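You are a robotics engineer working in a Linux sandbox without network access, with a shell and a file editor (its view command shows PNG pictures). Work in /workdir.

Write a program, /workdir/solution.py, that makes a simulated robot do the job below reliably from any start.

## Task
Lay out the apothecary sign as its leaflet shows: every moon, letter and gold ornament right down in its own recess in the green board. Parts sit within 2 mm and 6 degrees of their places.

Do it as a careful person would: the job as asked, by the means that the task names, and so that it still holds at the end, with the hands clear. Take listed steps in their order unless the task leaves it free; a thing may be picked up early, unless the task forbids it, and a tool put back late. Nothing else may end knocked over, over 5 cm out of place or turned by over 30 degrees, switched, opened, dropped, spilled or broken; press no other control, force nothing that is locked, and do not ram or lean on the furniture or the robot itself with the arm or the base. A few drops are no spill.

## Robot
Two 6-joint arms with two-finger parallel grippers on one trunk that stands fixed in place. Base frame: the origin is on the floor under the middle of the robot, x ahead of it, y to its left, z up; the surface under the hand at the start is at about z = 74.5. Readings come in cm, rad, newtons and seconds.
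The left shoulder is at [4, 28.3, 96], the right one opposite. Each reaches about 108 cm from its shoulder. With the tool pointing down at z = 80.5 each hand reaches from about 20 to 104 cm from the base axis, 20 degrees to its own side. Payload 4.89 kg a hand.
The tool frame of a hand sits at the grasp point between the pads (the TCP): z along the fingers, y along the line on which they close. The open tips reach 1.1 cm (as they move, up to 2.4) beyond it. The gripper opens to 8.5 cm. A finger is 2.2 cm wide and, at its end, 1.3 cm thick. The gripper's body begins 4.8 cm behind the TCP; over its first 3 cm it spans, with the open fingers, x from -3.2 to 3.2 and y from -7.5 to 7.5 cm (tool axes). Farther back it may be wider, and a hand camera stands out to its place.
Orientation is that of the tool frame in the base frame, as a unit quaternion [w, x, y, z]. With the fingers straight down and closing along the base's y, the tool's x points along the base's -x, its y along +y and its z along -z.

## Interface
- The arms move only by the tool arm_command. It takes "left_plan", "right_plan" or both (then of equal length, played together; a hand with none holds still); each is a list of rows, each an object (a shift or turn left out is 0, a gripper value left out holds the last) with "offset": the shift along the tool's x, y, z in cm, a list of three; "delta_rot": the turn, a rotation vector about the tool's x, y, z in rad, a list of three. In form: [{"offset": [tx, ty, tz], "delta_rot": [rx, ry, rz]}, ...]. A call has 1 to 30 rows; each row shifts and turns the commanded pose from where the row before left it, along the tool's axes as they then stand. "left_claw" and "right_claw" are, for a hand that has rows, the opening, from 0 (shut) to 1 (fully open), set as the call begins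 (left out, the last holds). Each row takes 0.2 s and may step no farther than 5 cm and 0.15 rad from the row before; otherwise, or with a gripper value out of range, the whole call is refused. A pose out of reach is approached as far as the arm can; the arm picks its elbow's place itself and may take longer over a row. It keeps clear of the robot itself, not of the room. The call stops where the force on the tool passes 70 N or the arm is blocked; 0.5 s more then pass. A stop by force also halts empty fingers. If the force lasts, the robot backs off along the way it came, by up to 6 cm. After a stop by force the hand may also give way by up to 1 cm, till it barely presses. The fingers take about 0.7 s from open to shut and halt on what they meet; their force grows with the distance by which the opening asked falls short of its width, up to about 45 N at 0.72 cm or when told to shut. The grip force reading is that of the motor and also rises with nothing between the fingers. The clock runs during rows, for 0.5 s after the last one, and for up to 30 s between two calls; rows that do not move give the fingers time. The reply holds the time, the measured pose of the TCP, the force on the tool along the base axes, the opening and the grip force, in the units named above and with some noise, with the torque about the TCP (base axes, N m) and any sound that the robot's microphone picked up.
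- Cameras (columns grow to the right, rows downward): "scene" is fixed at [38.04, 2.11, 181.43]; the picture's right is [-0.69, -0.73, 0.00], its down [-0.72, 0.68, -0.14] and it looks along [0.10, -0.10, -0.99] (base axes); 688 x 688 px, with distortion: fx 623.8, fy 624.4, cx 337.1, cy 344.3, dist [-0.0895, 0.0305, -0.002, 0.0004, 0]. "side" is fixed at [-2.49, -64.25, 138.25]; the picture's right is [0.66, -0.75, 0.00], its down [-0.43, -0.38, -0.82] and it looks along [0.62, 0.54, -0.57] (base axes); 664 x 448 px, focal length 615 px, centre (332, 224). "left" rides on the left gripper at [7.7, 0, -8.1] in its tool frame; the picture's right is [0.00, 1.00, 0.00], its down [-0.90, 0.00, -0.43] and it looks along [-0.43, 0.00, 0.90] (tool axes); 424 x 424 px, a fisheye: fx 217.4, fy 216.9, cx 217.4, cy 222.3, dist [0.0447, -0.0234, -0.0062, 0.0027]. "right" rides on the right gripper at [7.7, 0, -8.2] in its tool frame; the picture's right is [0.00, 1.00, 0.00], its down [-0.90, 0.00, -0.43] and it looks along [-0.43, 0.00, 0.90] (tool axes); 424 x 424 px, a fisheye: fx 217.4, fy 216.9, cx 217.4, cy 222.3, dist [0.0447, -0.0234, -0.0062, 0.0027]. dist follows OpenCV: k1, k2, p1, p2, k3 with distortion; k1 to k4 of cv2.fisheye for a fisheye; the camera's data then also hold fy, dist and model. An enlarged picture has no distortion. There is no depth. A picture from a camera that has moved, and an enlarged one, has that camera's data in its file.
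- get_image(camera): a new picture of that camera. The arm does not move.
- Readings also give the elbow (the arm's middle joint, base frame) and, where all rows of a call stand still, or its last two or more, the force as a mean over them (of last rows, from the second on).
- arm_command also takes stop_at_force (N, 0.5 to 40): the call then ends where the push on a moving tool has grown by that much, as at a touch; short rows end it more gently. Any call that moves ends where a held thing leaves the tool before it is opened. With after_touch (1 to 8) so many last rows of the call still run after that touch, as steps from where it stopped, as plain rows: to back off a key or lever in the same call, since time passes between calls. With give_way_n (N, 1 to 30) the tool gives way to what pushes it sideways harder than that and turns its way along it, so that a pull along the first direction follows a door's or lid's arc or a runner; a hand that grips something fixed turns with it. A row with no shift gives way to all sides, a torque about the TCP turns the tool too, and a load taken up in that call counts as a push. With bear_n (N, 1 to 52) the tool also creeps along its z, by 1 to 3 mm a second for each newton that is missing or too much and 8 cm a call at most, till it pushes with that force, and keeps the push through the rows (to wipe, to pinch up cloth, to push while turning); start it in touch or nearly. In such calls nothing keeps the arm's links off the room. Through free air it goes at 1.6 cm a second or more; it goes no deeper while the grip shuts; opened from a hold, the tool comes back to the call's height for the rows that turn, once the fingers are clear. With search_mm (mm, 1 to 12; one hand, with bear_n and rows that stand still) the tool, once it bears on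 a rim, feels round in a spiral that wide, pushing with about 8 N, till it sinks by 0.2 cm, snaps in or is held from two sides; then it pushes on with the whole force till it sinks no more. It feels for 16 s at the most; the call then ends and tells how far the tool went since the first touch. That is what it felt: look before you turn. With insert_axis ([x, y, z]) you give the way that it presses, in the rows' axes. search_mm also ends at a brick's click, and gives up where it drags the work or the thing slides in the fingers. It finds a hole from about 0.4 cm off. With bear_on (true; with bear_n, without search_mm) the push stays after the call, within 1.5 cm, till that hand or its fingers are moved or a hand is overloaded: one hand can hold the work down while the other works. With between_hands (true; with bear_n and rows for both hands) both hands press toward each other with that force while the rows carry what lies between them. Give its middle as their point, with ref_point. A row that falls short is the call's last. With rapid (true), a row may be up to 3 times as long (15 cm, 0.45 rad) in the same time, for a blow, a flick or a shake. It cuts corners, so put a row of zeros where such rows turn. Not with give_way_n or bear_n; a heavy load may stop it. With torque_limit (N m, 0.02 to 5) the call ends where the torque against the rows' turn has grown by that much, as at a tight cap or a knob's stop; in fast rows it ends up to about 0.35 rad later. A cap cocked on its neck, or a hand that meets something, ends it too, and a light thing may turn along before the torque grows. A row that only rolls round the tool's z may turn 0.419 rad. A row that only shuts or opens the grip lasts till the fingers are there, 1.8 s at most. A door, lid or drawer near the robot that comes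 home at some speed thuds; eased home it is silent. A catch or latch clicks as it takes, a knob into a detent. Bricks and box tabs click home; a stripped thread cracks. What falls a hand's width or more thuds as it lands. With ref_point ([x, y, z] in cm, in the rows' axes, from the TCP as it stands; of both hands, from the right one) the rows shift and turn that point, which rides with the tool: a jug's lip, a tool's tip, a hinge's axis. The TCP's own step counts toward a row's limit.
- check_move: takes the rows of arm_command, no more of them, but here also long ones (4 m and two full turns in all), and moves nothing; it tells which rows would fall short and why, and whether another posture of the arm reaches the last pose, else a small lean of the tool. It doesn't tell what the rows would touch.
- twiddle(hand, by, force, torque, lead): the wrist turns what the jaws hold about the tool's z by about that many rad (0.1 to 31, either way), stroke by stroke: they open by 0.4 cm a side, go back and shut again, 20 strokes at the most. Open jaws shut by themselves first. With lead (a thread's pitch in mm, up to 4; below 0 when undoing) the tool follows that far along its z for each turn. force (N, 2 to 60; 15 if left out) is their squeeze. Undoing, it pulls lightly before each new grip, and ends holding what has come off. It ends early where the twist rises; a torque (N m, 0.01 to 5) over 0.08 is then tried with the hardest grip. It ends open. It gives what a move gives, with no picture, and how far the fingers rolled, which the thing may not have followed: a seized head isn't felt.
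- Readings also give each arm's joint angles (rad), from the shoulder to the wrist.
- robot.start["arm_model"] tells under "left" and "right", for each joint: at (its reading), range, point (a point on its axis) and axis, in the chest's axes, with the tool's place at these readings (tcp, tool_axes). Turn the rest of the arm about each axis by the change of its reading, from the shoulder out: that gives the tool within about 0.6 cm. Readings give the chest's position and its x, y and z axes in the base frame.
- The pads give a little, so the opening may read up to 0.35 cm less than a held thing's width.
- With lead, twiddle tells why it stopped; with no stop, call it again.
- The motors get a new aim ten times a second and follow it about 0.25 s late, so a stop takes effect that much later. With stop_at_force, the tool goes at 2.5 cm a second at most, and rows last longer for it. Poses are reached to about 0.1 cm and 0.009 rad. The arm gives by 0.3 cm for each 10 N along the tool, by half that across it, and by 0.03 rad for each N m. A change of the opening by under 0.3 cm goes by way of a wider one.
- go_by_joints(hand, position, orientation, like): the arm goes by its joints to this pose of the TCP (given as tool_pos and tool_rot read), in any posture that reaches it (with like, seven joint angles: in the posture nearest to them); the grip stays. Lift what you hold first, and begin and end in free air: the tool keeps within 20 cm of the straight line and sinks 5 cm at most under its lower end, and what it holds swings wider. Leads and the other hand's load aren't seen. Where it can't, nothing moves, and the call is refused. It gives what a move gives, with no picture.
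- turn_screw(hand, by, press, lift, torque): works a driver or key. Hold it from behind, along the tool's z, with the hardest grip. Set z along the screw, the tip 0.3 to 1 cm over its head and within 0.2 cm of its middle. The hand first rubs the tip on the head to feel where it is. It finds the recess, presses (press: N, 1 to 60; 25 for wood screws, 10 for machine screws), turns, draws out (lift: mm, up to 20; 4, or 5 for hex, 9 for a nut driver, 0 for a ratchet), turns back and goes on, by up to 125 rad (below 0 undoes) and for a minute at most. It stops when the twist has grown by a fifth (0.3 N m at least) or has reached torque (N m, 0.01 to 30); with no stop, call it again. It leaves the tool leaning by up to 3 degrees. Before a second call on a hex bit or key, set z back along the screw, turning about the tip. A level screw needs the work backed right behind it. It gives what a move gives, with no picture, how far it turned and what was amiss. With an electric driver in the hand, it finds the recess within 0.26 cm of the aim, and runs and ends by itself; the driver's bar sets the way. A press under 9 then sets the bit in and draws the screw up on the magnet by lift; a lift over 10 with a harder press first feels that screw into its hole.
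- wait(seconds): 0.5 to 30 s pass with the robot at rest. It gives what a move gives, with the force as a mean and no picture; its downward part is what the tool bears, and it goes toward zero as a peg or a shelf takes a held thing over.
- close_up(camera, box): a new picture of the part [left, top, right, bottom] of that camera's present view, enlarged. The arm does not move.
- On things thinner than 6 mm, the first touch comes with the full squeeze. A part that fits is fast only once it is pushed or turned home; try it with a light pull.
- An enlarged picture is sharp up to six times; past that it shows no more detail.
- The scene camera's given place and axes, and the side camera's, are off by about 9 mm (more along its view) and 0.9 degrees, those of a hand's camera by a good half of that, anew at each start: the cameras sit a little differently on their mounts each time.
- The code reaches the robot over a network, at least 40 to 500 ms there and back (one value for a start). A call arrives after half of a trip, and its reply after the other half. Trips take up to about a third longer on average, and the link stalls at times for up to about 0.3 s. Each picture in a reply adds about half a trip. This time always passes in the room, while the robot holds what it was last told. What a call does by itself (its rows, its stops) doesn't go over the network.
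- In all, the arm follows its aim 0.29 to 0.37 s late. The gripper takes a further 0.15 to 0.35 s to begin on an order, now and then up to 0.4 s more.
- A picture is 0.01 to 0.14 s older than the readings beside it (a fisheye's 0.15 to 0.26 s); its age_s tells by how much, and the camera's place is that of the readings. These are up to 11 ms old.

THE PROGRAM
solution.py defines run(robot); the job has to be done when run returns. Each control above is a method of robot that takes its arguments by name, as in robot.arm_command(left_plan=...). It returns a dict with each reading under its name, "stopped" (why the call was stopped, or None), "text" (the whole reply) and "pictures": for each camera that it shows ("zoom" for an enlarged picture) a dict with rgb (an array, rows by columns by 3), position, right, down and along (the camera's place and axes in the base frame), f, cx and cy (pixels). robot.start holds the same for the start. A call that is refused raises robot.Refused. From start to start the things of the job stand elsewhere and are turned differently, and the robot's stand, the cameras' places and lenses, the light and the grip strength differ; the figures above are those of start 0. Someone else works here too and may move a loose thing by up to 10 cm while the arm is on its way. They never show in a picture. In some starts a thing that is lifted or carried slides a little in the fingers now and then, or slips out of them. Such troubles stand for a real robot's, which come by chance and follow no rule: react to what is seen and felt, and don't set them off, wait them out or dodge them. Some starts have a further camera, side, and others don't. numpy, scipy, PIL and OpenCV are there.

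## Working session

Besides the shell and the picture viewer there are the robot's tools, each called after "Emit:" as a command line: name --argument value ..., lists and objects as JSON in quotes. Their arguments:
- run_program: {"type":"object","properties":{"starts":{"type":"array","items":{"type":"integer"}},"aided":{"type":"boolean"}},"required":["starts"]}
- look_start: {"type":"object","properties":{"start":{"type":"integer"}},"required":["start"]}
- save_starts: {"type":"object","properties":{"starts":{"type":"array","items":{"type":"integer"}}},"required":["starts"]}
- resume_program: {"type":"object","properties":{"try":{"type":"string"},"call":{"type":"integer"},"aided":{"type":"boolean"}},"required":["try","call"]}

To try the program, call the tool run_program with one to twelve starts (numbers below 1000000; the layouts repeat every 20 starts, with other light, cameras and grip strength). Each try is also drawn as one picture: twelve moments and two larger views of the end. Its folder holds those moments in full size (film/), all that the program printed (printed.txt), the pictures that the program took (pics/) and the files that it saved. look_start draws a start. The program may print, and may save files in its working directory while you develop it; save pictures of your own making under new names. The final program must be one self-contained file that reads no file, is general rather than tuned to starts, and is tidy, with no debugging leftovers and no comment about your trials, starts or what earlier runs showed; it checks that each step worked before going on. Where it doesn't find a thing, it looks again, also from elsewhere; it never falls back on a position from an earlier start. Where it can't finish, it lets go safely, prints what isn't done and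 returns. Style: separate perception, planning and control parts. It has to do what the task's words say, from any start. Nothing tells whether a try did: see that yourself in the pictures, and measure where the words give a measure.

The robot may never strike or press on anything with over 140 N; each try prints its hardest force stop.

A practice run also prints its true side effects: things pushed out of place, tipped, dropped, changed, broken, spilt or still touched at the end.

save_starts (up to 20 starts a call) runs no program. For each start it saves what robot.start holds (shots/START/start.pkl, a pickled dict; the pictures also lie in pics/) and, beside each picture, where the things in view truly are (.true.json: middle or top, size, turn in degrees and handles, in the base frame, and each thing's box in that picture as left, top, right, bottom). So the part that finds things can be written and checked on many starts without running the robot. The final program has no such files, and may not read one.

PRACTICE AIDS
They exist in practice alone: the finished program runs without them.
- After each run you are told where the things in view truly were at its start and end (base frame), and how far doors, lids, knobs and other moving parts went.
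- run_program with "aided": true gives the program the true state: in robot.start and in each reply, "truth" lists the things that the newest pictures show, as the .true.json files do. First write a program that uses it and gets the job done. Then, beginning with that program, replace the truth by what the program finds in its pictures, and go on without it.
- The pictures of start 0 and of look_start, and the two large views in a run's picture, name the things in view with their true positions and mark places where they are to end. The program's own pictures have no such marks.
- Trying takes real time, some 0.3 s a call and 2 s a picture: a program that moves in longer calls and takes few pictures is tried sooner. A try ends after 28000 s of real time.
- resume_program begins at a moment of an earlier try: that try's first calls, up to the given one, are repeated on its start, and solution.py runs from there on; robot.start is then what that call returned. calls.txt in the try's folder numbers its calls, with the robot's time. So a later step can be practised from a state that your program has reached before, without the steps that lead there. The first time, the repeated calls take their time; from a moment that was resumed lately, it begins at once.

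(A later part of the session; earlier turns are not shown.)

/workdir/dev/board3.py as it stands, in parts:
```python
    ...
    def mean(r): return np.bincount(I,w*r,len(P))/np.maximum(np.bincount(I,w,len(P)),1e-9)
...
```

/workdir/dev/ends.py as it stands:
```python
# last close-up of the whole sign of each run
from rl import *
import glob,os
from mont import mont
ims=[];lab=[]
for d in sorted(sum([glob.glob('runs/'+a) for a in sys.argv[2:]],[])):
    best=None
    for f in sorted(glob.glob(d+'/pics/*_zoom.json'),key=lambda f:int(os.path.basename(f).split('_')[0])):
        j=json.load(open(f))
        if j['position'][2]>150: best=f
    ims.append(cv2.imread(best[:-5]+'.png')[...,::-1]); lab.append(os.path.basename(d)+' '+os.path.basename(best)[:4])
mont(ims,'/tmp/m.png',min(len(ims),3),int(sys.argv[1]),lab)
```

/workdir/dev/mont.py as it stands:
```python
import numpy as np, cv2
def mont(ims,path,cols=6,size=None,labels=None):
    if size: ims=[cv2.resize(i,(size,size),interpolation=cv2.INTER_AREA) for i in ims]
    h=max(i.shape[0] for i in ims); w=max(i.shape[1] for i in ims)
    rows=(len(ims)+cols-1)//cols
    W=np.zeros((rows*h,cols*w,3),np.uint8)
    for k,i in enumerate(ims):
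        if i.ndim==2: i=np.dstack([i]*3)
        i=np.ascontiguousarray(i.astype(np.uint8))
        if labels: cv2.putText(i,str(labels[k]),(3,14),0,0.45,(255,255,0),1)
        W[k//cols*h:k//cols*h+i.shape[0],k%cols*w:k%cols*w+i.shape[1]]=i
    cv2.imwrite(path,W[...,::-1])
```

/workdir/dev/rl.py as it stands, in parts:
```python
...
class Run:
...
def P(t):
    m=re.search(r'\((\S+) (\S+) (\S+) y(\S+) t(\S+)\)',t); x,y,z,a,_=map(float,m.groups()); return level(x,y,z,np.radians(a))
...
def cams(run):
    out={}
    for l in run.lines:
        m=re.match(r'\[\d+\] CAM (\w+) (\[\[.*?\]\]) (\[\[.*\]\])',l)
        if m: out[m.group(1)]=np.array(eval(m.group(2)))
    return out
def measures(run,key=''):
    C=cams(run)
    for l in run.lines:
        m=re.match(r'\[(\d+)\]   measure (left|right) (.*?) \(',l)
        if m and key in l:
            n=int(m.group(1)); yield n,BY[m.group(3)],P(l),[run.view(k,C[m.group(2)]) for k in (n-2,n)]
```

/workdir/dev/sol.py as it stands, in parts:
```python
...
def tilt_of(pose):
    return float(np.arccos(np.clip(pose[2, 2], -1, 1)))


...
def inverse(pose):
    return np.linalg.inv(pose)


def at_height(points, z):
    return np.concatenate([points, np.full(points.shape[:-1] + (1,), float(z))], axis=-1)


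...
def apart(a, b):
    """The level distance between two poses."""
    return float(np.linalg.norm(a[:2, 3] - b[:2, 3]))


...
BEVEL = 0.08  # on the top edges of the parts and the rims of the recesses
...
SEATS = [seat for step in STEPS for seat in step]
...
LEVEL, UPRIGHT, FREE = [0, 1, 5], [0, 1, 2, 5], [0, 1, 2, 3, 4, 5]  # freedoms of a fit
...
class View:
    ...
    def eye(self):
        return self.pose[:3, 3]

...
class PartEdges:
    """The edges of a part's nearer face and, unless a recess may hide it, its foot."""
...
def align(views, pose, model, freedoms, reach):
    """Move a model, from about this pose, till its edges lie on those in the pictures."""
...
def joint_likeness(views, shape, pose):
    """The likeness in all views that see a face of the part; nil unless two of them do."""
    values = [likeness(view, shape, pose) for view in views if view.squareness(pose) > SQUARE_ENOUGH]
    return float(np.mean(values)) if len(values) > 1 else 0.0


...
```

View /tmp/m.png

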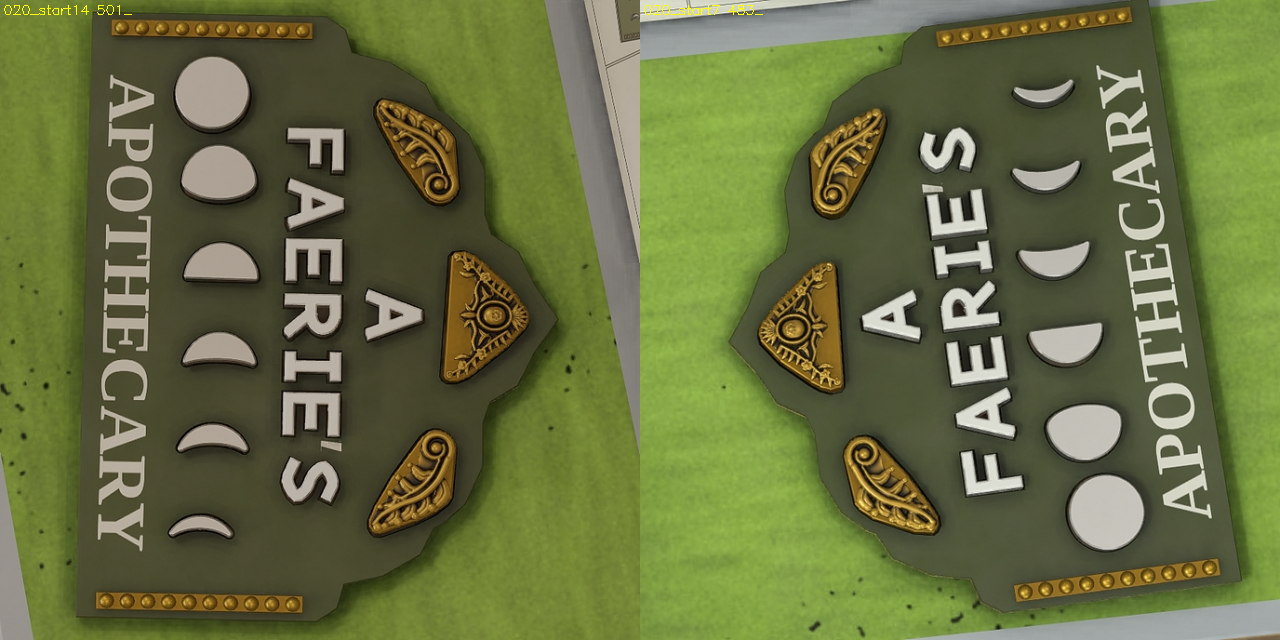

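Emit:
run_program --starts '[1,2,3,4,6,8]'

```text
start 1: the program ran to its end; ended at 1020 s after 484 calls; force stops 0; side effects: none; picture: runs/021_start1/film.png
truly, at the start (base frame, cm): recessed sign board middle [64.9, -2.5, 75.2], turned -91.0 degrees; full moon middle [53.6, 37.3, 75.1], turned 127.0 degrees; gibbous moon middle [50.9, -26.3, 75.1], turned -178.0 degrees; half moon middle [51.2, -34.4, 75.1], turned -109.0 degrees; thick crescent moon middle [47.6, 22.2, 75.1], turned 58.0 degrees; crescent moon middle [46.9, -18.4, 75.1], turned 34.0 degrees; thin crescent moon middle [60.4, 33.0, 75.1], turned 34.0 degrees; sign letter a middle [74.4, 36.6, 75.1], turned -61.0 degrees; sign letter f middle [57.7, 24.6, 75.1], turned -80.0 degrees; sign letter a middle [50.8, -44.0, 75.1], turned 162.0 degrees; sign letter e middle [71.1, 30.5, 75.1], turned -127.0 degrees; sign letter r middle [46.7, 32.6, 75.1], turned 163.0 degrees; sign letter i middle [60.6, -38.5, 75.1], turned 37.0 degrees; sign letter e middle [60.4, -30.6, 75.1], turned 98.0 degrees; sign letter s middle [45.8, -10.3, 75.1], turned -162.0 degrees; gold scroll middle [70.1, -28.0, 75.2], turned 85.0 degrees
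truly, at the end (base frame, cm): recessed sign board middle [64.9, -2.5, 75.2], turned -91.0 degrees; full moon middle [58.4, 10.7, 75.7], turned 7.0 degrees; gibbous moon middle [58.8, 5.8, 75.7], turned -93.0 degrees; half moon middle [59.0, 0.6, 75.7], turned -92.0 degrees; thick crescent moon middle [58.9, -4.5, 75.7], turned -92.0 degrees; crescent moon middle [58.5, -9.8, 75.7], turned -91.0 degrees; thin crescent moon middle [57.8, -14.9, 75.7], turned -90.0 degrees; sign letter a middle [64.6, 4.1, 75.7], turned -91.0 degrees; sign letter f middle [64.6, 7.2, 75.7], turned -92.0 degrees; sign letter a middle [69.1, -2.6, 75.7], turned -92.0 degrees; sign letter e middle [64.5, 0.7, 75.7], turned -91.0 degrees; sign letter r middle [64.3, -2.7, 75.7], turned -92.0 degrees; sign letter i middle [64.3, -5.6, 75.7], turned 89.0 degrees; sign letter e middle [64.3, -8.3, 75.7], turned -91.0 degrees; sign letter s middle [64.2, -12.3, 75.7], turned -90.0 degrees; gold scroll middle [70.6, 7.3, 75.8], turned -92.0 degrees
.77 y-91.4 t0.0) q0.86
[483] leaflet (82.67 -4.67 74.49 y-92.6 t0.0)
[484] review (64.93 -2.42 75.59 y-91.3 t0.0) [] 0.90/0.2 0.94/0.7 0.94/0.8 0.86/0.9 0.89/0.2 0.89/0.9 0.93/0.2 0.94/0.6 0.95/0.6 0.93/0.5 0.93/0.5 0.95/0.5 0.93/0.5 0.87/0.4 0.88/0.6 0.66/1.1 0.94/0.8
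The sign is laid out.
cpu 138
...................................................................................................
...................................................................................................
...................................................................................................
...................................................................................................
...................................................................................................
...................................................................................................
...................................................................................................
...................................................................................................
...................................................................................................
...................................................................................................
...................................................................................................
...................................................................................................
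...................................................................................................
...................................................................................................
...................................................................................................
...................................................................................................
...................................................................................................
...................................................................................................
...................................................................................................
...................................................................................................
...................................................................................................
...................................................................................................

start 2: the program ran to its end; ended at 1090 s after 483 calls; force stops 0; side effects: none; picture: runs/021_start2/film.png
truly, at the start (base frame, cm): recessed sign board middle [67.1, -7.6, 75.2], turned -91.0 degrees; full moon middle [51.3, 32.8, 75.1], turned -114.0 degrees; gibbous moon middle [51.1, -38.9, 75.1], turned -115.0 degrees; half moon middle [59.7, -41.3, 75.1], turned 151.0 degrees; thick crescent moon middle [53.9, 16.4, 75.1], turned -160.0 degrees; crescent moon middle [64.5, -30.2, 75.1], turned 116.0 degrees; thin crescent moon middle [59.1, 16.7, 75.1], turned -81.0 degrees; sign letter a middle [76.4, 31.1, 75.1], turned 141.0 degrees; sign letter f middle [71.1, 13.9, 75.1], turned -105.0 degrees; sign letter a middle [58.6, -49.1, 75.1],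 turned 53.0 degrees; sign letter e middle [58.0, 30.5, 75.1], turned -41.0 degrees; sign letter r middle [50.7, 22.7, 75.1], turned 4.0 degrees; sign letter i middle [69.4, -49.4, 75.1], turned -57.0 degrees; sign letter e middle [57.0, -35.4, 75.1], turned 14.0 degrees; sign letter s middle [48.5, -18.9, 75.1], turned -124.0 degrees; gold scroll middle [78.2, -33.7, 75.2], turned -99.0 degrees
truly, at the end (base frame, cm): recessed sign board middle [67.0, -7.6, 75.2], turned -91.0 degrees; full moon middle [60.5, 5.4, 75.7], turned 125.0 degrees; gibbous moon middle [60.9, 0.7, 75.7], turned -92.0 degrees; half moon middle [61.1, -4.6, 75.7], turned -92.0 degrees; thick crescent moon middle [61.0, -9.7, 75.7], turned -92.0 degrees; crescent moon middle [60.7, -14.9, 75.7], turned -94.0 degrees; thin crescent moon middle [60.1, -20.1, 75.7], turned -92.0 degrees; sign letter a middle [66.7, -1.1, 75.7], turned -90.0 degrees; sign letter f middle [66.6, 2.1, 75.7], turned -91.0 degrees; sign letter a middle [71.4, -7.7, 75.7], turned -90.0 degrees; sign letter e middle [66.5, -4.6, 75.7], turned -91.0 degrees; sign letter r middle [66.5, -7.9, 75.7], turned -93.0 degrees; sign letter i middle [66.4, -10.8, 75.7], turned 89.0 degrees; sign letter e middle [66.5, -13.5, 75.7], turned -91.0 degrees; sign letter s middle [66.4, -17.4, 75.7], turned -91.0 degrees; gold scroll middle [72.6, 2.1, 75.8], turned -91.0 degrees
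.37 y-91.1 t0.0) q0.76
[482] leaflet (88.33 -6.67 74.51 y-91.7 t0.0)
[483] review (66.98 -7.63 75.61 y-91.0 t0.0) [] 0.97/0.4 0.97/0.7 0.94/0.5 0.95/0.8 0.94/0.8 0.95/0.5 0.93/0.5 0.92/0.3 0.95/0.4 0.94/0.9 0.92/0.6 0.74/1.6 0.60/1.3 0.70/1.3 0.95/0.5 0.96/0.6 0.95/0.5
The sign is laid out.
cpu 110
...................................................................................................
...................................................................................................
...................................................................................................
...................................................................................................
...................................................................................................
...................................................................................................
...................................................................................................
...................................................................................................
...................................................................................................
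...................................................................................................
...................................................................................................
...................................................................................................
...................................................................................................
...................................................................................................
...................................................................................................
...................................................................................................
...................................................................................................
...................................................................................................
...................................................................................................
...................................................................................................
...................................................................................................
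...................................................................................................

start 3: the program ran to its end; ended at 898 s after 417 calls; force stops 0; side effects: none; picture: runs/021_start3/film.png
truly, at the start (base frame, cm): recessed sign board middle [56.2, -2.5, 75.2], turned -90.0 degrees; full moon middle [45.3, 34.6, 75.1], turned 51.0 degrees; gibbous moon middle [44.9, -34.6, 75.1], turned -17.0 degrees; half moon middle [50.4, -41.9, 75.1], turned 11.0 degrees; thick crescent moon middle [37.5, 18.6, 75.1], turned -51.0 degrees; crescent moon middle [58.5, -25.2, 75.1], turned -171.0 degrees; thin crescent moon middle [52.1, 30.2, 75.1], turned -38.0 degrees; sign letter a middle [71.1, 34.4, 75.1], turned -124.0 degrees; sign letter f middle [54.4, 20.5, 75.1], turned -51.0 degrees; sign letter a middle [44.2, -42.9, 75.1], turned -102.0 degrees; sign letter e middle [57.2, 35.5, 75.1], turned 104.0 degrees; sign letter r middle [44.2, 20.4, 75.1], turned -173.0 degrees; sign letter i middle [59.9, -42.3, 75.1], turned 131.0 degrees; sign letter e middle [52.9, -31.3, 75.1], turned -109.0 degrees; sign letter s middle [46.4, -28.2, 75.1], turned -142.0 degrees; gold scroll middle [62.8, -32.0, 75.2], turned 90.0 degrees
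truly, at the end (base frame, cm): recessed sign board middle [56.2, -2.5, 75.2], turned -90.0 degrees; full moon middle [49.5, 10.5, 75.7], turned -71.0 degrees; gibbous moon middle [50.0, 5.7, 75.7], turned -91.0 degrees; half moon middle [50.2, 0.4, 75.7], turned -90.0 degrees; thick crescent moon middle [50.2, -4.7, 75.7], turned -90.0 degrees; crescent moon middle [50.0, -9.9, 75.7], turned -90.0 degrees; thin crescent moon middle [49.4, -15.0, 75.7], turned -90.0 degrees; sign letter a middle [55.6, 4.0, 75.7], turned -90.0 degrees; sign letter f middle [55.6, 7.3, 75.7], turned -90.0 degrees; sign letter a middle [60.4, -2.5, 75.7], turned -90.0 degrees; sign letter e middle [55.7, 0.6, 75.7], turned -90.0 degrees; sign letter r middle [55.7, -2.7, 75.7], turned -90.0 degrees; sign letter i middle [55.7, -5.7, 75.7], turned -90.0 degrees; sign letter e middle [55.7, -8.4, 75.7], turned -90.0 degrees; sign letter s middle [55.7, -12.4, 75.7], turned -90.0 degrees; gold scroll middle [61.7, 7.4, 75.8], turned -91.0 degrees
.07 y-90.0 t0.0) q0.80
[416] leaflet (75.67 -9.67 74.51 y-83.1 t0.0)
[417] review (56.27 -2.53 75.61 y-90.1 t0.0) [] 0.93/0.6 0.96/0.4 0.95/0.1 0.91/0.7 0.92/0.8 0.91/0.2 0.94/0.3 0.93/0.7 0.91/0.5 0.90/0.5 0.95/0.3 0.91/0.4 0.90/0.8 0.93/0.5 0.65/1.6 0.53/1.8 0.57/1.5
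The sign is laid out.
cpu 101
...................................................................................................
...................................................................................................
...................................................................................................
...................................................................................................
...................................................................................................
...................................................................................................
...................................................................................................
...................................................................................................
...................................................................................................
...................................................................................................
...................................................................................................
...................................................................................................
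...................................................................................................
...................................................................................................
...................................................................................................
...................................................................................................
...................................................................................................
...................................................................................................
...................................................................................................
...................................................................................................
...................................................................................................
...................................................................................................

start 4: the program ran to its end; ended at 880 s after 433 calls; force stops 0; side effects: none; picture: runs/021_start4/film.png
truly, at the start (base frame, cm): recessed sign board middle [56.2, 2.5, 75.2], turned -90.0 degrees; full moon middle [42.2, 43.0, 75.1], turned -46.0 degrees; gibbous moon middle [46.7, -30.5, 75.1], turned -85.0 degrees; half moon middle [55.0, -38.9, 75.1], turned -56.0 degrees; thick crescent moon middle [39.4, 27.8, 75.1], turned -62.0 degrees; crescent moon middle [51.2, -19.5, 75.1], turned 120.0 degrees; thin crescent moon middle [57.3, 32.2, 75.1], turned -14.0 degrees; sign letter a middle [51.6, 32.1, 75.1], turned -81.0 degrees; sign letter f middle [48.2, 25.8, 75.1], turned -43.0 degrees; sign letter a middle [39.4, -33.6, 75.1], turned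 -32.0 degrees; sign letter e middle [59.1, 43.0, 75.1], turned -99.0 degrees; sign letter r middle [44.5, 36.1, 75.1], turned 91.0 degrees; sign letter i middle [70.1, -29.5, 75.1], turned 45.0 degrees; sign letter e middle [46.3, -24.4, 75.1], turned -72.0 degrees; sign letter s middle [40.2, -24.1, 75.1], turned -51.0 degrees; gold scroll middle [58.2, -24.6, 75.2], turned -105.0 degrees
truly, at the end (base frame, cm): recessed sign board middle [56.2, 2.5, 75.2], turned -90.0 degrees; full moon middle [49.4, 15.5, 75.7], turned -168.0 degrees; gibbous moon middle [50.0, 10.7, 75.7], turned -90.0 degrees; half moon middle [50.2, 5.5, 75.7], turned -91.0 degrees; thick crescent moon middle [50.2, 0.3, 75.7], turned -91.0 degrees; crescent moon middle [49.9, -4.9, 75.7], turned -90.0 degrees; thin crescent moon middle [49.4, -10.1, 75.7], turned -90.0 degrees; sign letter a middle [55.6, 9.0, 75.7], turned -90.0 degrees; sign letter f middle [55.7, 12.3, 75.7], turned -90.0 degrees; sign letter a middle [60.4, 2.5, 75.7], turned -90.0 degrees; sign letter e middle [55.7, 5.7, 75.7], turned -90.0 degrees; sign letter r middle [55.7, 2.3, 75.7], turned -90.0 degrees; sign letter i middle [55.6, -0.6, 75.7], turned 90.0 degrees; sign letter e middle [55.6, -3.3, 75.7], turned -90.0 degrees; sign letter s middle [55.7, -7.3, 75.7], turned -90.0 degrees; gold scroll middle [61.7, 12.3, 75.8], turned -91.0 degrees
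75.79 y-90.1 t0.0) q0.83
[432] leaflet (76.00 1.67 74.52 y-88.8 t0.0)
[433] review (56.18 2.47 75.62 y-90.1 t0.0) [] 0.94/0.9 0.95/0.3 0.95/0.8 0.92/0.1 0.94/0.4 0.93/0.8 0.92/0.7 0.89/0.9 0.88/0.4 0.92/0.8 0.89/0.7 0.88/0.7 0.87/0.6 0.75/0.1 0.53/1.1 0.94/0.8 0.91/0.9
The sign is laid out.
cpu 104
...................................................................................................
...................................................................................................
...................................................................................................
...................................................................................................
...................................................................................................
...................................................................................................
...................................................................................................
...................................................................................................
...................................................................................................
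...................................................................................................
...................................................................................................
...................................................................................................
...................................................................................................
...................................................................................................
...................................................................................................
...................................................................................................
...................................................................................................
...................................................................................................
...................................................................................................
...................................................................................................
...................................................................................................
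...................................................................................................

start 6: the program ran to its end; ended at 1080 s after 494 calls; force stops 0; side effects: none; picture: runs/021_start6/film.png
truly, at the start (base frame, cm): recessed sign board middle [50.3, 4.9, 75.2], turned -91.0 degrees; full moon middle [40.0, 44.4, 75.1], turned -91.0 degrees; gibbous moon middle [38.6, -23.9, 75.1], turned 177.0 degrees; half moon middle [49.1, -33.2, 75.1], turned -165.0 degrees; thick crescent moon middle [38.0, 28.0, 75.1], turned -77.0 degrees; crescent moon middle [53.3, -21.5, 75.1], turned -32.0 degrees; thin crescent moon middle [44.6, 29.6, 75.1], turned -132.0 degrees; sign letter a middle [74.0, 35.2, 75.1], turned -160.0 degrees; sign letter f middle [54.8, 27.4, 75.1], turned 37.0 degrees; sign letter a middle [41.8, -31.6, 75.1], turned -24.0 degrees; sign letter e middle [47.6, 43.5, 75.1], turned 42.0 degrees; sign letter r middle [39.8, 37.2, 75.1], turned 176.0 degrees; sign letter i middle [57.3, -32.9, 75.1], turned -86.0 degrees; sign letter e middle [46.9, -25.6, 75.1], turned -91.0 degrees; sign letter s middle [45.6, -19.6, 75.1], turned 129.0 degrees; gold scroll middle [62.6, -22.1, 75.2], turned 173.0 degrees
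truly, at the end (base frame, cm): recessed sign board middle [50.3, 4.7, 75.2], turned -91.0 degrees; full moon middle [43.8, 17.7, 75.7], turned 145.0 degrees; gibbous moon middle [44.2, 12.9, 75.7], turned -92.0 degrees; half moon middle [44.4, 7.8, 75.7], turned -91.0 degrees; thick crescent moon middle [44.4, 2.5, 75.7], turned -91.0 degrees; crescent moon middle [43.9, -2.6, 75.7], turned -91.0 degrees; thin crescent moon middle [43.3, -7.8, 75.7], turned -91.0 degrees; sign letter a middle [49.9, 11.2, 75.7], turned -91.0 degrees; sign letter f middle [49.9, 14.4, 75.7], turned -91.0 degrees; sign letter a middle [54.7, 4.6, 75.7], turned -91.0 degrees; sign letter e middle [49.9, 7.7, 75.7], turned -91.0 degrees; sign letter r middle [49.9, 4.5, 75.7], turned -91.0 degrees; sign letter i middle [49.7, 1.6, 75.7], turned 89.0 degrees; sign letter e middle [49.6, -1.2, 75.7], turned -91.0 degrees; sign letter s middle [49.6, -5.1, 75.7], turned -91.0 degrees; gold scroll middle [56.0, 14.4, 75.8], turned -91.0 degrees
75.94 y-91.3 t0.0) q0.80
[493] leaflet (69.00 9.00 74.51 y-93.6 t0.0)
[494] review (50.35 4.64 75.61 y-91.2 t0.0) [] 0.96/0.5 0.96/0.8 0.96/0.5 0.95/1.0 0.94/0.9 0.95/0.2 0.94/0.7 0.94/0.5 0.97/0.8 0.95/0.4 0.95/0.5 0.94/0.4 0.89/0.8 0.87/0.5 0.63/1.4 0.95/0.5 0.83/0.1
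The sign is laid out.
cpu 108
...................................................................................................
...................................................................................................
...................................................................................................
...................................................................................................
...................................................................................................
...................................................................................................
...................................................................................................
...................................................................................................
...................................................................................................
...................................................................................................
...................................................................................................
...................................................................................................
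...................................................................................................
...................................................................................................
...................................................................................................
...................................................................................................
...................................................................................................
...................................................................................................
...................................................................................................
...................................................................................................
...................................................................................................
...................................................................................................

start 8: the program ran to its end; ended at 894 s after 424 calls; force stops 0; side effects: none; picture: runs/021_start8/film.png
truly, at the start (base frame, cm): recessed sign board middle [53.7, 1.5, 75.2], turned -90.0 degrees; full moon middle [43.4, 32.2, 75.1], turned -173.0 degrees; gibbous moon middle [34.7, -30.2, 75.1], turned -81.0 degrees; half moon middle [48.2, -34.3, 75.1], turned -124.0 degrees; thick crescent moon middle [34.6, 19.8, 75.1], turned 86.0 degrees; crescent moon middle [40.1, -22.2, 75.1], turned -91.0 degrees; thin crescent moon middle [50.1, 35.6, 75.1], turned 172.0 degrees; sign letter a middle [63.6, 41.0, 75.1], turned 70.0 degrees; sign letter f middle [38.0, 24.9, 75.1], turned 91.0 degrees; sign letter a middle [36.6, -38.9, 75.1], turned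 58.0 degrees; sign letter e middle [42.5, 38.5, 75.1], turned -73.0 degrees; sign letter r middle [35.9, 41.7, 75.1], turned 142.0 degrees; sign letter i middle [56.6, -33.1, 75.1], turned -179.0 degrees; sign letter e middle [49.9, -23.5, 75.1], turned -46.0 degrees; sign letter s middle [35.5, -13.5, 75.1], turned 92.0 degrees; gold scroll middle [60.2, -22.6, 75.2], turned 162.0 degrees
truly, at the end (base frame, cm): recessed sign board middle [53.6, 1.5, 75.2], turned -90.0 degrees; full moon middle [46.9, 14.5, 75.7], turned 126.0 degrees; gibbous moon middle [47.5, 9.7, 75.7], turned -90.0 degrees; half moon middle [47.8, 4.5, 75.7], turned -90.0 degrees; thick crescent moon middle [47.7, -0.7, 75.7], turned -91.0 degrees; crescent moon middle [47.5, -6.0, 75.7], turned -90.0 degrees; thin crescent moon middle [46.8, -11.0, 75.7], turned -90.0 degrees; sign letter a middle [53.2, 7.9, 75.7], turned -91.0 degrees; sign letter f middle [53.2, 11.2, 75.7], turned -90.0 degrees; sign letter a middle [57.9, 1.4, 75.7], turned -91.0 degrees; sign letter e middle [53.2, 4.5, 75.7], turned -90.0 degrees; sign letter r middle [53.2, 1.3, 75.7], turned -90.0 degrees; sign letter i middle [53.1, -1.7, 75.7], turned -90.0 degrees; sign letter e middle [53.2, -4.5, 75.7], turned -90.0 degrees; sign letter s middle [53.1, -8.4, 75.7], turned -90.0 degrees; gold scroll middle [59.1, 11.3, 75.8], turned -90.0 degrees
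75.82 y-90.3 t0.0) q0.81
[423] leaflet (73.67 3.67 74.54 y-90.7 t0.0)
[424] review (53.66 1.44 75.64 y-90.3 t0.0) [] 0.95/0.4 0.96/0.4 0.96/0.6 0.92/0.7 0.93/0.1 0.95/0.4 0.94/0.2 0.93/0.4 0.93/0.6 0.92/0.4 0.95/0.5 0.95/0.3 0.94/0.2 0.75/0.3 0.52/1.5 0.92/0.4 0.94/1.0
The sign is laid out.
cpu 113
...................................................................................................
...................................................................................................
...................................................................................................
...................................................................................................
...................................................................................................
...................................................................................................
...................................................................................................
...................................................................................................
...................................................................................................
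...................................................................................................
...................................................................................................
...................................................................................................
...................................................................................................
...................................................................................................
...................................................................................................
...................................................................................................
...................................................................................................
...................................................................................................
...................................................................................................
...................................................................................................
...................................................................................................
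...................................................................................................
```

```bash
cd /workdir; ls runs/021_start1; python3 dev/odd.py '021_*' | grep -v 'GRIP z\|  lower\|  touch -\?0\.[0-4]\|  board (' | awk '/PLAN/&&!/ASIDE/{next} {print}' | cut -c1-170; python3 dev/ends.py 520 '021_*'
```

```text
calls.txt
film
film.png
pics
printed.txt
solution.py
== runs/021_start1
[149]   STOP stopped in row 17 (left hand): the held thing left the tool; t w 0.91 (52.18 1.40 80.41 y-149.3 t0.3)
[153]   LOST
[157]   MEASURE FAILED left thick crescent (50.61 9.27 74.49 y-59.2 t0.0) d [0.0 0.0 0.0] l -0.61
[169]   tumbled thick crescent 6 [50.61  9.27 75.79] (47.93 7.29 74.46 y101.1 t0.5) 0.89 (47.93 7.29 74.46 y101.1 t0.5) 0.89 (47.94 7.28 74.46 y101.0 t0.5) 0.88
[169]   EXAMINE True left thick crescent [50.61  9.27 74.49] (47.93 7.29 74.46 y101.1 t0.5)
[169]   LOCATE True left thick crescent (50.61 9.27 74.49 y-59.2 t0.0) -> (47.93 7.29 74.46 y101.1 t0.5)
[198]   STOP stopped in row 5 (right hand): the held thing left the tool; t w 2.44 (64.13 -12.30 80.32 y64.5 t0.2)
[202]   LOST
[206]   MEASURE FAILED right letter S (66.52 -7.22 74.49 y-91.7 t0.0) d [0.0 0.0 0.0] l -0.72
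[218]   tumbled letter S 6 [66.52 -7.22 76.79] (68.68 -6.86 71.63 y-54.4 t95.4) 0.03 (65.63 -8.82 74.57 y-106.3 t85.5) -0.01 (65.28 -8.60 75.57 y94.7 t98.8) -0.01
[218]   EXAMINE False right letter S [66.52 -7.22 74.49] (66.52 -7.22 74.49 y-91.7 t0.0)
[223]   changes [64.3 -12.3] [53.8 39.5]
[235]   tumbled letter S 6 [ 64.2  -11.93  76.79] (64.31 -12.01 75.61 y-91.6 t0.3) 0.87 (64.31 -12.01 75.61 y-91.6 t0.3) 0.87 (64.31 -12.01 75.61 y-91.6 t0.3) 0.87
[235]   EXAMINE True right letter S [ 64.2  -11.93  75.89] (64.31 -12.01 75.61 y-91.6 t0.3)
[235]   LOCATE True right letter S (66.52 -7.22 74.49 y-91.7 t0.0) -> (64.31 -12.01 75.61 y-91.6 t0.3)
[235]   NOT SEATED
[358]   STOP stopped in row 1 (left hand): the held thing left the tool; th w 2.51 (57.50 25.56 80.20 y-79.9 t0.2)
[362]   LOST
[401]   measure right letter A (69.24 -2.53 75.20 y-91.8 t0.4) d [0.3 -0.4 1.1] l 0.93
[445]   measure right left gold scroll (70.45 7.18 75.30 y-90.8 t11.2) d [-1.3 -1.1 2.1] l 0.74
[477] review (64.93 -2.42 75.59 y-91.3 t0.0) ['letter A'] min l 0.66 max d 1.1
[484] review (64.93 -2.42 75.59 y-91.3 t0.0) [] min l 0.66 max d 1.1
The sign is laid out.
cpu 138
== runs/021_start2
[284]   hold (-0.15 -0.01 -2.83 y-0.1 t0.2) l0.38 d [-1.6 -0.1] 0.1 w 3.31 30.5
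[288]   hold (-0.22 0.01 -2.83 y2.7 t0.2) l0.43 d [-0.7 0.2] 2.8 w 3.31 30.3
[358]   SLID hold (-0.26 -0.49 -2.87 y110.1 t0.1) l0.41 d [2.3 0.4] 0.4 w 2.82 36.3
[358]   INSERT FAILED
[358]   free_spot (60.33 -47.31 77.08 y128.8 t0.1)
[363]   PUT DOWN
[403]   measure left gold crest (76.57 -7.81 75.23 y-91.6 t1.4) d [0.4 -0.0 1.2] l 0.90
[428]   measure right left gold scroll (72.38 2.07 75.56 y-90.8 t14.8) d [-2.7 -0.3 4.4] l 0.69
[428]   NOT SEATED
[433]   measure left left gold scroll (72.57 2.15 75.09 y-91.4 t2.0) d [1.8 0.8 -4.7] l 0.73
[468] review (66.98 -7.63 75.61 y-91.0 t0.0) ['half moon', 'thick crescent', 'letter A'] min l 0.59 max d 1.6
[483] review (66.98 -7.63 75.61 y-91.0 t0.0) [] min l 0.60 max d 1.6
The sign is laid out.
cpu 110
== runs/021_start3
[336]   measure right letter A (60.49 -2.50 75.24 y-89.8 t0.3) d [-0.8 0.1 1.3] l 0.91
[385]   measure right left gold scroll (61.68 7.26 75.28 y-90.4 t5.0) d [-0.4 -0.3 1.7] l 0.81
[410]   measure left right gold scroll (61.91 -12.44 75.04 y-89.5 t10.6) d [1.7 -0.6 -0.8] l 0.69
[417] review (56.27 -2.53 75.61 y-90.1 t0.0) [] min l 0.53 max d 1.8
The sign is laid out.
cpu 101
== runs/021_start4
[360]   measure left gold crest (65.85 2.45 75.29 y-89.9 t0.5) d [-0.4 -0.3 1.7] l 0.85
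[414]   measure left right gold scroll (61.74 -7.46 75.00 y-90.0 t10.7) d [0.6 -1.1 -1.2] l 0.79
[421] review (56.18 2.47 75.62 y-90.1 t0.0) ['thick crescent', 'letter A'] min l 0.53 max d 1.1
[433] review (56.18 2.47 75.62 y-90.1 t0.0) [] min l 0.53 max d 1.1
The sign is laid out.
cpu 104
== runs/021_start6
[335]   MOVE MISSED (28.00 55.00 100.00 y0.0 t0.0) (27.64 55.21 99.72 y0.2 t0.4)
[367]   STOP stopped in row 7 (left hand): the held thing left the tool; th w 4.2 (57.53 34.29 80.31 y43.7 t0.3)
[371]   LOST
[373]   LOCATE True left gold crest (56.33 42.47 74.51 y-132.6 t0.0) -> (57.45 44.20 74.51 y-138.8 t0.0)
[383]   SLID hold (-0.25 -0.00 -2.89 y3.2 t0.0) l0.74 d [-1.9 0.9] -0.8 w 4.66 17.0
[383]   INSERT FAILED
[383]   free_spot (57.04 44.19 77.10 y-94.1 t0.0)
[388]   PUT DOWN
[442]   MOVE MISSED (55.70 35.56 84.51 y-2.8 t0.0) (56.01 35.38 84.05 y-2.7 t0.3)
[472]   measure left right gold scroll (55.72 -5.34 74.97 y-90.3 t8.3) d [0.1 -1.4 -1.4] l 0.76
[477]   MOVE MISSED (28.00 55.00 100.00 y0.0 t0.0) (28.02 54.51 99.83 y0.0 t0.0)
[479] review (50.35 4.64 75.61 y-91.2 t0.0) ['letter A', 'left gold scroll'] min l 0.26 max d 2.1
[494] review (50.35 4.64 75.61 y-91.2 t0.0) [] min l 0.63 max d 1.4
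The sign is laid out.
cpu 108
== runs/021_start8
[124]   measure left thin crescent (46.84 -11.08 75.08 y-90.3 t4.2) d [-0.6 -0.4 -0.6] l 0.88
[175]   PICK FAILED w 4.22
[179]   LOCATE True right letter S (35.50 -13.49 74.54 y91.2 t0.0) -> (38.63 -19.92 74.54 y84.7 t0.0)
[381]   measure right left gold scroll (58.97 11.18 75.31 y-90.0 t9.9) d [-1.7 -0.8 1.7] l 0.84
[385]   touch -0.5 [-0.5 -0.2 1.8]
[410]   measure left right gold scroll (59.07 -8.35 75.26 y-90.5 t7.4) d [-0.6 0.2 1.1] l 0.74
[417] review (53.66 1.44 75.64 y-90.3 t0.0) ['letter A'] min l 0.52 max d 1.5
[424] review (53.66 1.44 75.64 y-90.3 t0.0) [] min l 0.52 max d 1.5
The sign is laid out.
cpu 113
```

View /tmp/m.png

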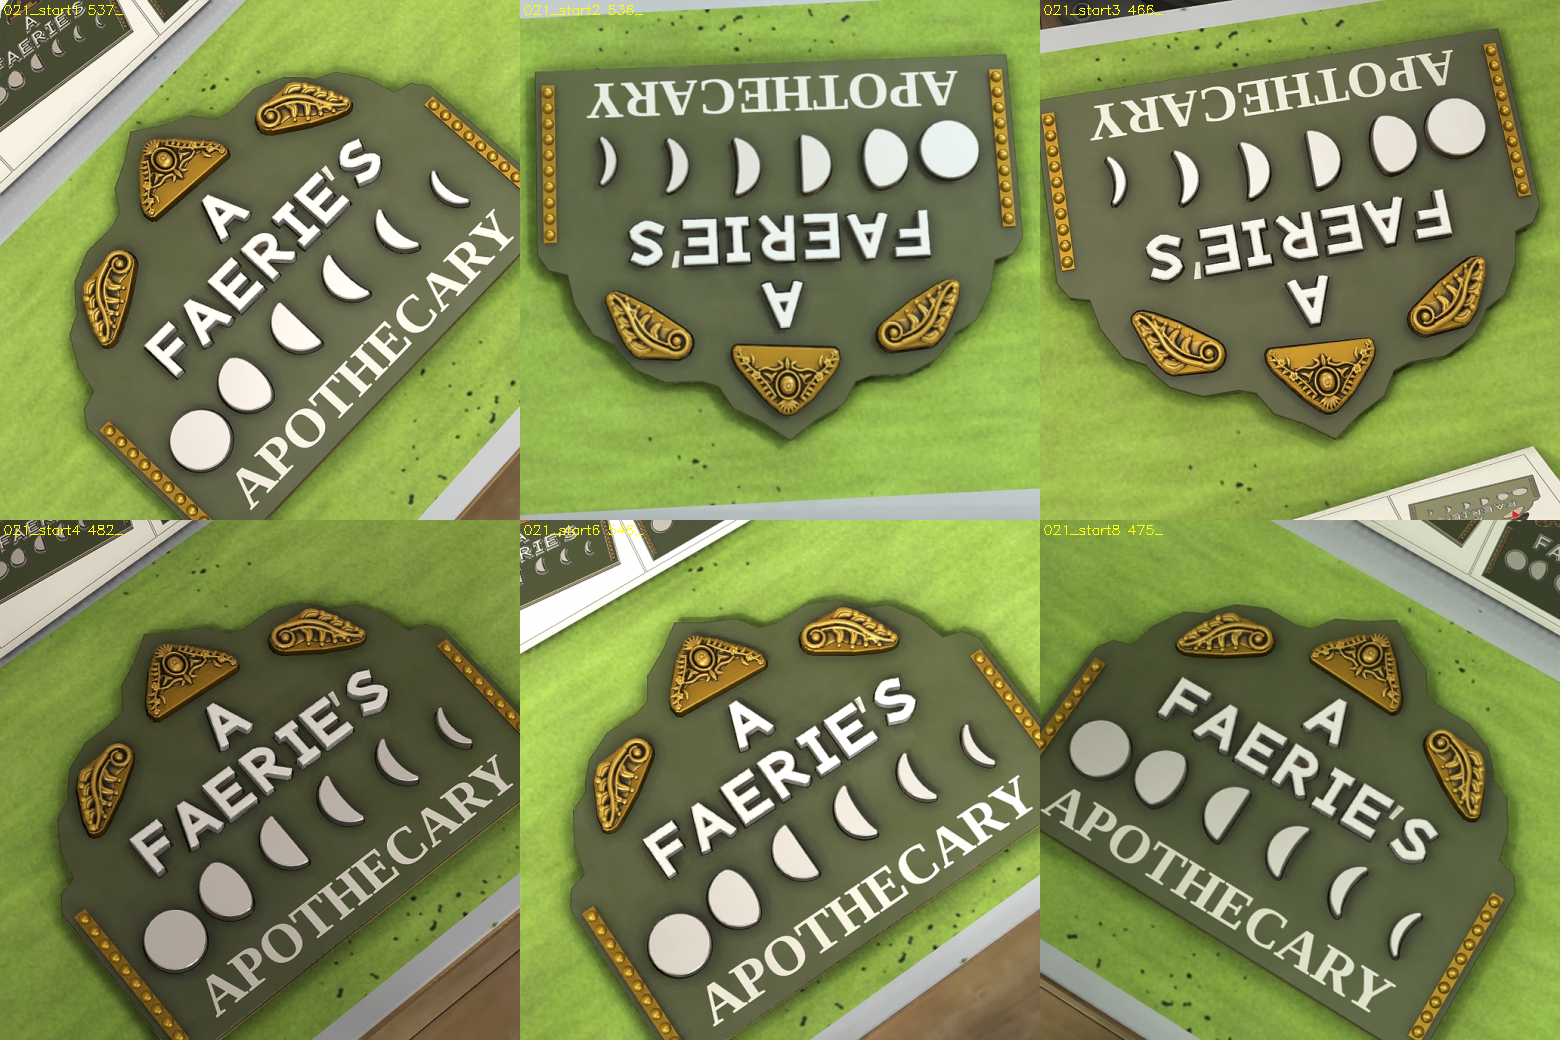

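```bash
cd /workdir && cat dev/rl.py; cat dev/t27.py; grep -n "foot" src/*.py
```

```text
# run log access: pictures by call number
from t5 import *
import re,sol
np.set_printoptions(suppress=True,precision=2,linewidth=200)
class Run:
    def __init__(s,name):
        s.dir='runs/'+name
        calls=[int(l.split()[0]) for l in open(s.dir+'/calls.txt') if 'close_up' in l or 'get_image' in l]
        pics=sorted([f for f in glob.glob(s.dir+'/pics/*.png') if '/000_' not in f],key=lambda f:int(f.split('/')[-1].split('_')[0]))
        s.pic=dict(zip(calls,pics)); s.lines=[l.rstrip() for l in open(s.dir+'/printed.txt') if l.startswith('[')]
    def view(s,n,err=np.eye(4)): return View(load(s.pic[n]),err)
def P(t):
    m=re.search(r'\((\S+) (\S+) (\S+) y(\S+) t(\S+)\)',t); x,y,z,a,_=map(float,m.groups()); return level(x,y,z,np.radians(a))
def pp(T): return '(%.2f %.2f %.2f y%.1f t%.1f)'%(*T[:3,3],np.degrees(yaw_of(T)),np.degrees(tilt_of(T)))
BY={s.name:s for s in SHAPES}

def cams(run):
    out={}
    for l in run.lines:
        m=re.match(r'\[\d+\] CAM (\w+) (\[\[.*?\]\]) (\[\[.*\]\])',l)
        if m: out[m.group(1)]=np.array(eval(m.group(2)))
    return out
def measures(run,key=''):
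    C=cams(run)
    for l in run.lines:
        m=re.match(r'\[(\d+)\]   measure (left|right) (.*?) \(',l)
        if m and key in l:
            n=int(m.group(1)); yield n,BY[m.group(3)],P(l),[run.view(k,C[m.group(2)]) for k in (n-2,n)]
# reruns every EXAMINE of the given runs
from rl import *
for name in sys.argv[1:]:
    name,_,only=name.partition(':')
    r=Run(name); C=cams(r)
    for k,l in enumerate(r.lines):
        m=re.match(r'\[(\d+)\]   tumbled (.*?) (\d) \[(.*?)\]',l)
        if not m or only and m.group(1) not in only.split(','): continue
        n,sh,c,spot=int(m.group(1)),BY[m.group(2)],int(m.group(3)),np.array(m.group(4).split(),float)
        side='left' if spot[1]>0 else 'right'
        views=[r.view(x,C[side]) for x in sorted(x for x in r.pic if x<=n)[-c:]]
        t0=time.time(); rs=sorted(find_tumbled(views,sh,spot),key=lambda p:-p.likeness)
        tr=[x for x in r.lines[k:k+6] if 'TRUTH' in x][:1]
        print(name,n,sh.name,'%.0fs'%(time.time()-t0),tr and tr[0].split('found')[0][-40:])
        for p in rs[:4]: print('    ',pp(p.pose@rigid((0,0,.65))),'%.2f'%p.likeness,['%.2f'%likeness(v,sh,p.pose) for v in views if v.squareness(p.pose)>SQUARE_ENOUGH])
src/20_see.py:105:    """The edges of a part's nearer face and, unless a recess may hide it, its foot."""
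src/20_see.py:107:    def __init__(self, shape, foot=True):
src/20_see.py:110:        self.footed = foot & (distance_to(shape.outline, self.points) > -1e-6)
src/20_see.py:118:        foot = self.footed & (facing > 0.15)
src/20_see.py:119:        rays = points[foot, None] + slope[foot, None] * np.linspace(0.1, height, 6)[:, None]
src/20_see.py:120:        foot[foot] = (distance_to(self.shape.outline, rays) > 0).all(1)
src/20_see.py:121:        rings = [(at_height(points[foot], 0), normals[foot])]
src/30_find.py:139:    foot = shape.outline + (eye[:2] - shape.outline) * shape.height / (eye[2] + shape.height)
src/30_find.py:140:    return replace(shape, outline=hull_of(np.concatenate([shape.outline, foot])))
src/30_find.py:170:def inspect(view, shape, guess, reach, foot=True):
src/30_find.py:172:    pose = align([view], guess, PartEdges(shape, foot), LEVEL, reach).pose
src/30_find.py:182:def triangulate(views, shape, guess, reach, foot=False):
src/30_find.py:185:    pose = align(facing, guess, PartEdges(shape, foot), FREE, reach).pose
src/30_find.py:270:        readings += [triangulate(views, shape, pose, 0.6, foot=True)
src/40_plan.py:374:    footprint = hull_of(body[:, :2])
src/40_plan.py:381:        return distance_to(footprint + shift, points).min(initial=2.5) - beyond
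src/60_job.py:440:            seen = inspect(view, seat.shape, pose, 0.3, foot=False)
```

```bash
cd /workdir && cat > dev/t28.py <<'E'
# seated gold: bias of the two-view fit, by the height taken for the foot
from rl import *
import os
data=[]
for d in sorted(glob.glob('runs/02[01]_*')):
    r=Run(os.path.basename(d))
    board=P([l for l in r.lines if 'review' in l][-1]); C=cams(r)
    for n,sh,pose,views in measures(r,'gold'):
        seat=[s for s in SEATS if s.shape is sh][0]
        if apart(pose,board@seat.pose)<.6: data.append((d[-8:],n,sh,board@seat.pose,views))
print(len(data))
class Gold(PartEdges):
    def __init__(s,shape,z,near,far=-.55,top=0): PartEdges.__init__(s,shape); s.z=z; s.near=near; s.far=far; s.top=top
    def seen_from(s,eye):
        p,nr,h=s.points,s.normals,s.shape.height
        slope=(eye[:2]-p)/eye[2]; facing=(slope*nr).sum(1)
        foot=(facing>s.near); top=(facing>s.far)&(facing<s.near)
        return np.concatenate([at_height(p[foot],s.z),at_height(p[top],h-BEVEL+s.top)]),np.concatenate([nr[foot],nr[top]]),None
for name,mk in [('old',lambda sh:PartEdges(sh,False))]+[((z,near,far,top),lambda sh,z=z,near=near,far=far,top=top:Gold(sh,z,near,far,top)) for z,near,far,top in [(0.2,.05,-.55,0),(.35,.05,-.55,0),(.5,.05,-.55,0),(.35,0,-.55,0),(.35,.15,-.55,0),(.35,.05,-9,0),(.5,.05,-9,.08),(.65,.05,-.55,0)]]:
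    out=[]
    for d,n,sh,pose,views in data:
        f=align(views,pose,mk(sh),FREE,.5); m=inverse(pose)@f.pose
        out.append([10*apart(m,np.eye(4)),10*m[2,3],np.degrees(tilt_of(m)),joint_likeness(views,sh,f.pose),f.quality])
    out=np.array(out); print(name,'mean',out.mean(0),'max',abs(out).max(0)[:3],'min',out.min(0)[3:])
E
timeout 550 python3 dev/t28.py
```

```text
28
old mean [1.11 0.87 5.74 0.79 0.54] max [ 2.5   4.18 15.18] min [0.66 0.27]
(0.2, 0.05, -0.55, 0) mean [1.   0.96 4.9  0.82 0.69] max [ 2.34  2.84 15.01] min [0.72 0.5 ]
(0.35, 0.05, -0.55, 0) mean [1.15 1.   6.19 0.8  0.67] max [ 4.35  4.22 26.25] min [0.53 0.47]
(0.5, 0.05, -0.55, 0) mean [1.1  1.21 6.27 0.8  0.64] max [ 2.56  4.35 17.34] min [0.52 0.48]
(0.35, 0, -0.55, 0) mean [1.4  1.2  8.   0.8  0.69] max [ 3.32  4.3  21.62] min [0.68 0.62]
(0.35, 0.15, -0.55, 0) mean [0.88 0.5  3.67 0.8  0.61] max [ 1.95  2.42 10.28] min [0.69 0.44]
(0.35, 0.05, -9, 0) mean [1.07 1.02 5.31 0.81 0.68] max [ 2.14  4.15 12.77] min [0.69 0.58]
(0.5, 0.05, -9, 0.08) mean [1.09 0.12 4.89 0.78 0.66] max [ 2.56  3.25 12.55] min [0.62 0.55]
(0.65, 0.05, -0.55, 0) mean [1.12 1.08 5.5  0.81 0.6 ] max [ 2.42  4.05 12.22] min [0.7  0.39]
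```

```bash
cd /workdir && python3 - <<'E'
s=open('dev/t28.py').read()
s=s.replace("top=(facing>s.far)&(facing<s.near)","top=(facing>s.far)&(facing<s.near[1])").replace("foot=(facing>s.near)","foot=(facing>s.near[0])")
a=s.index("[(0.2,.05"); b=s.index("]]:",a)
s=s[:a]+"[(z,near,far,0) for z in (.2,.35,.5) for near in ((.15,.15),(.15,9),(.25,.25),(.2,0)) for far in (-.55,)"+s[b:]
open('dev/t28.py','w').write(s)
E
timeout 550 python3 dev/t28.py
```

```text
28
old mean [1.11 0.87 5.74 0.79 0.54] max [ 2.5   4.18 15.18] min [0.66 0.27]
(0.2, (0.15, 0.15), -0.55, 0) mean [1.   0.66 4.15 0.81 0.64] max [ 2.2   2.09 14.  ] min [0.71 0.36]
(0.2, (0.15, 9), -0.55, 0) mean [1.11 0.5  5.33 0.79 0.58] max [ 2.4   1.9  12.34] min [0.68 0.39]
(0.2, (0.25, 0.25), -0.55, 0) mean [1.13 0.57 5.07 0.78 0.56] max [ 2.94  4.18 15.16] min [0.64 0.28]
(0.2, (0.2, 0), -0.55, 0) mean [1.   1.04 5.28 0.82 0.67] max [ 2.06  2.96 13.21] min [0.73 0.37]
(0.35, (0.15, 0.15), -0.55, 0) mean [0.88 0.5  3.67 0.8  0.61] max [ 1.95  2.42 10.28] min [0.69 0.44]
(0.35, (0.15, 9), -0.55, 0) mean [1.09 0.4  5.38 0.79 0.56] max [ 2.4   1.91 12.57] min [0.68 0.36]
(0.35, (0.25, 0.25), -0.55, 0) mean [1.13 0.48 5.17 0.78 0.56] max [ 2.94  4.18 15.16] min [0.64 0.28]
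(0.35, (0.2, 0), -0.55, 0) mean [1.03 1.1  6.02 0.81 0.67] max [ 2.23  4.34 13.69] min [0.7  0.36]
(0.5, (0.15, 0.15), -0.55, 0) mean [0.92 0.39 4.46 0.8  0.58] max [ 2.17  2.48 10.25] min [0.7  0.38]
(0.5, (0.15, 9), -0.55, 0) mean [1.04 0.22 5.12 0.78 0.54] max [ 2.31  2.03 12.39] min [0.64 0.34]
(0.5, (0.25, 0.25), -0.55, 0) mean [1.15 0.49 5.6  0.78 0.55] max [ 3.02  4.08 14.79] min [0.64 0.28]
(0.5, (0.2, 0), -0.55, 0) mean [0.97 1.15 6.16 0.81 0.66] max [ 2.23  4.19 13.47] min [0.69 0.37]
```

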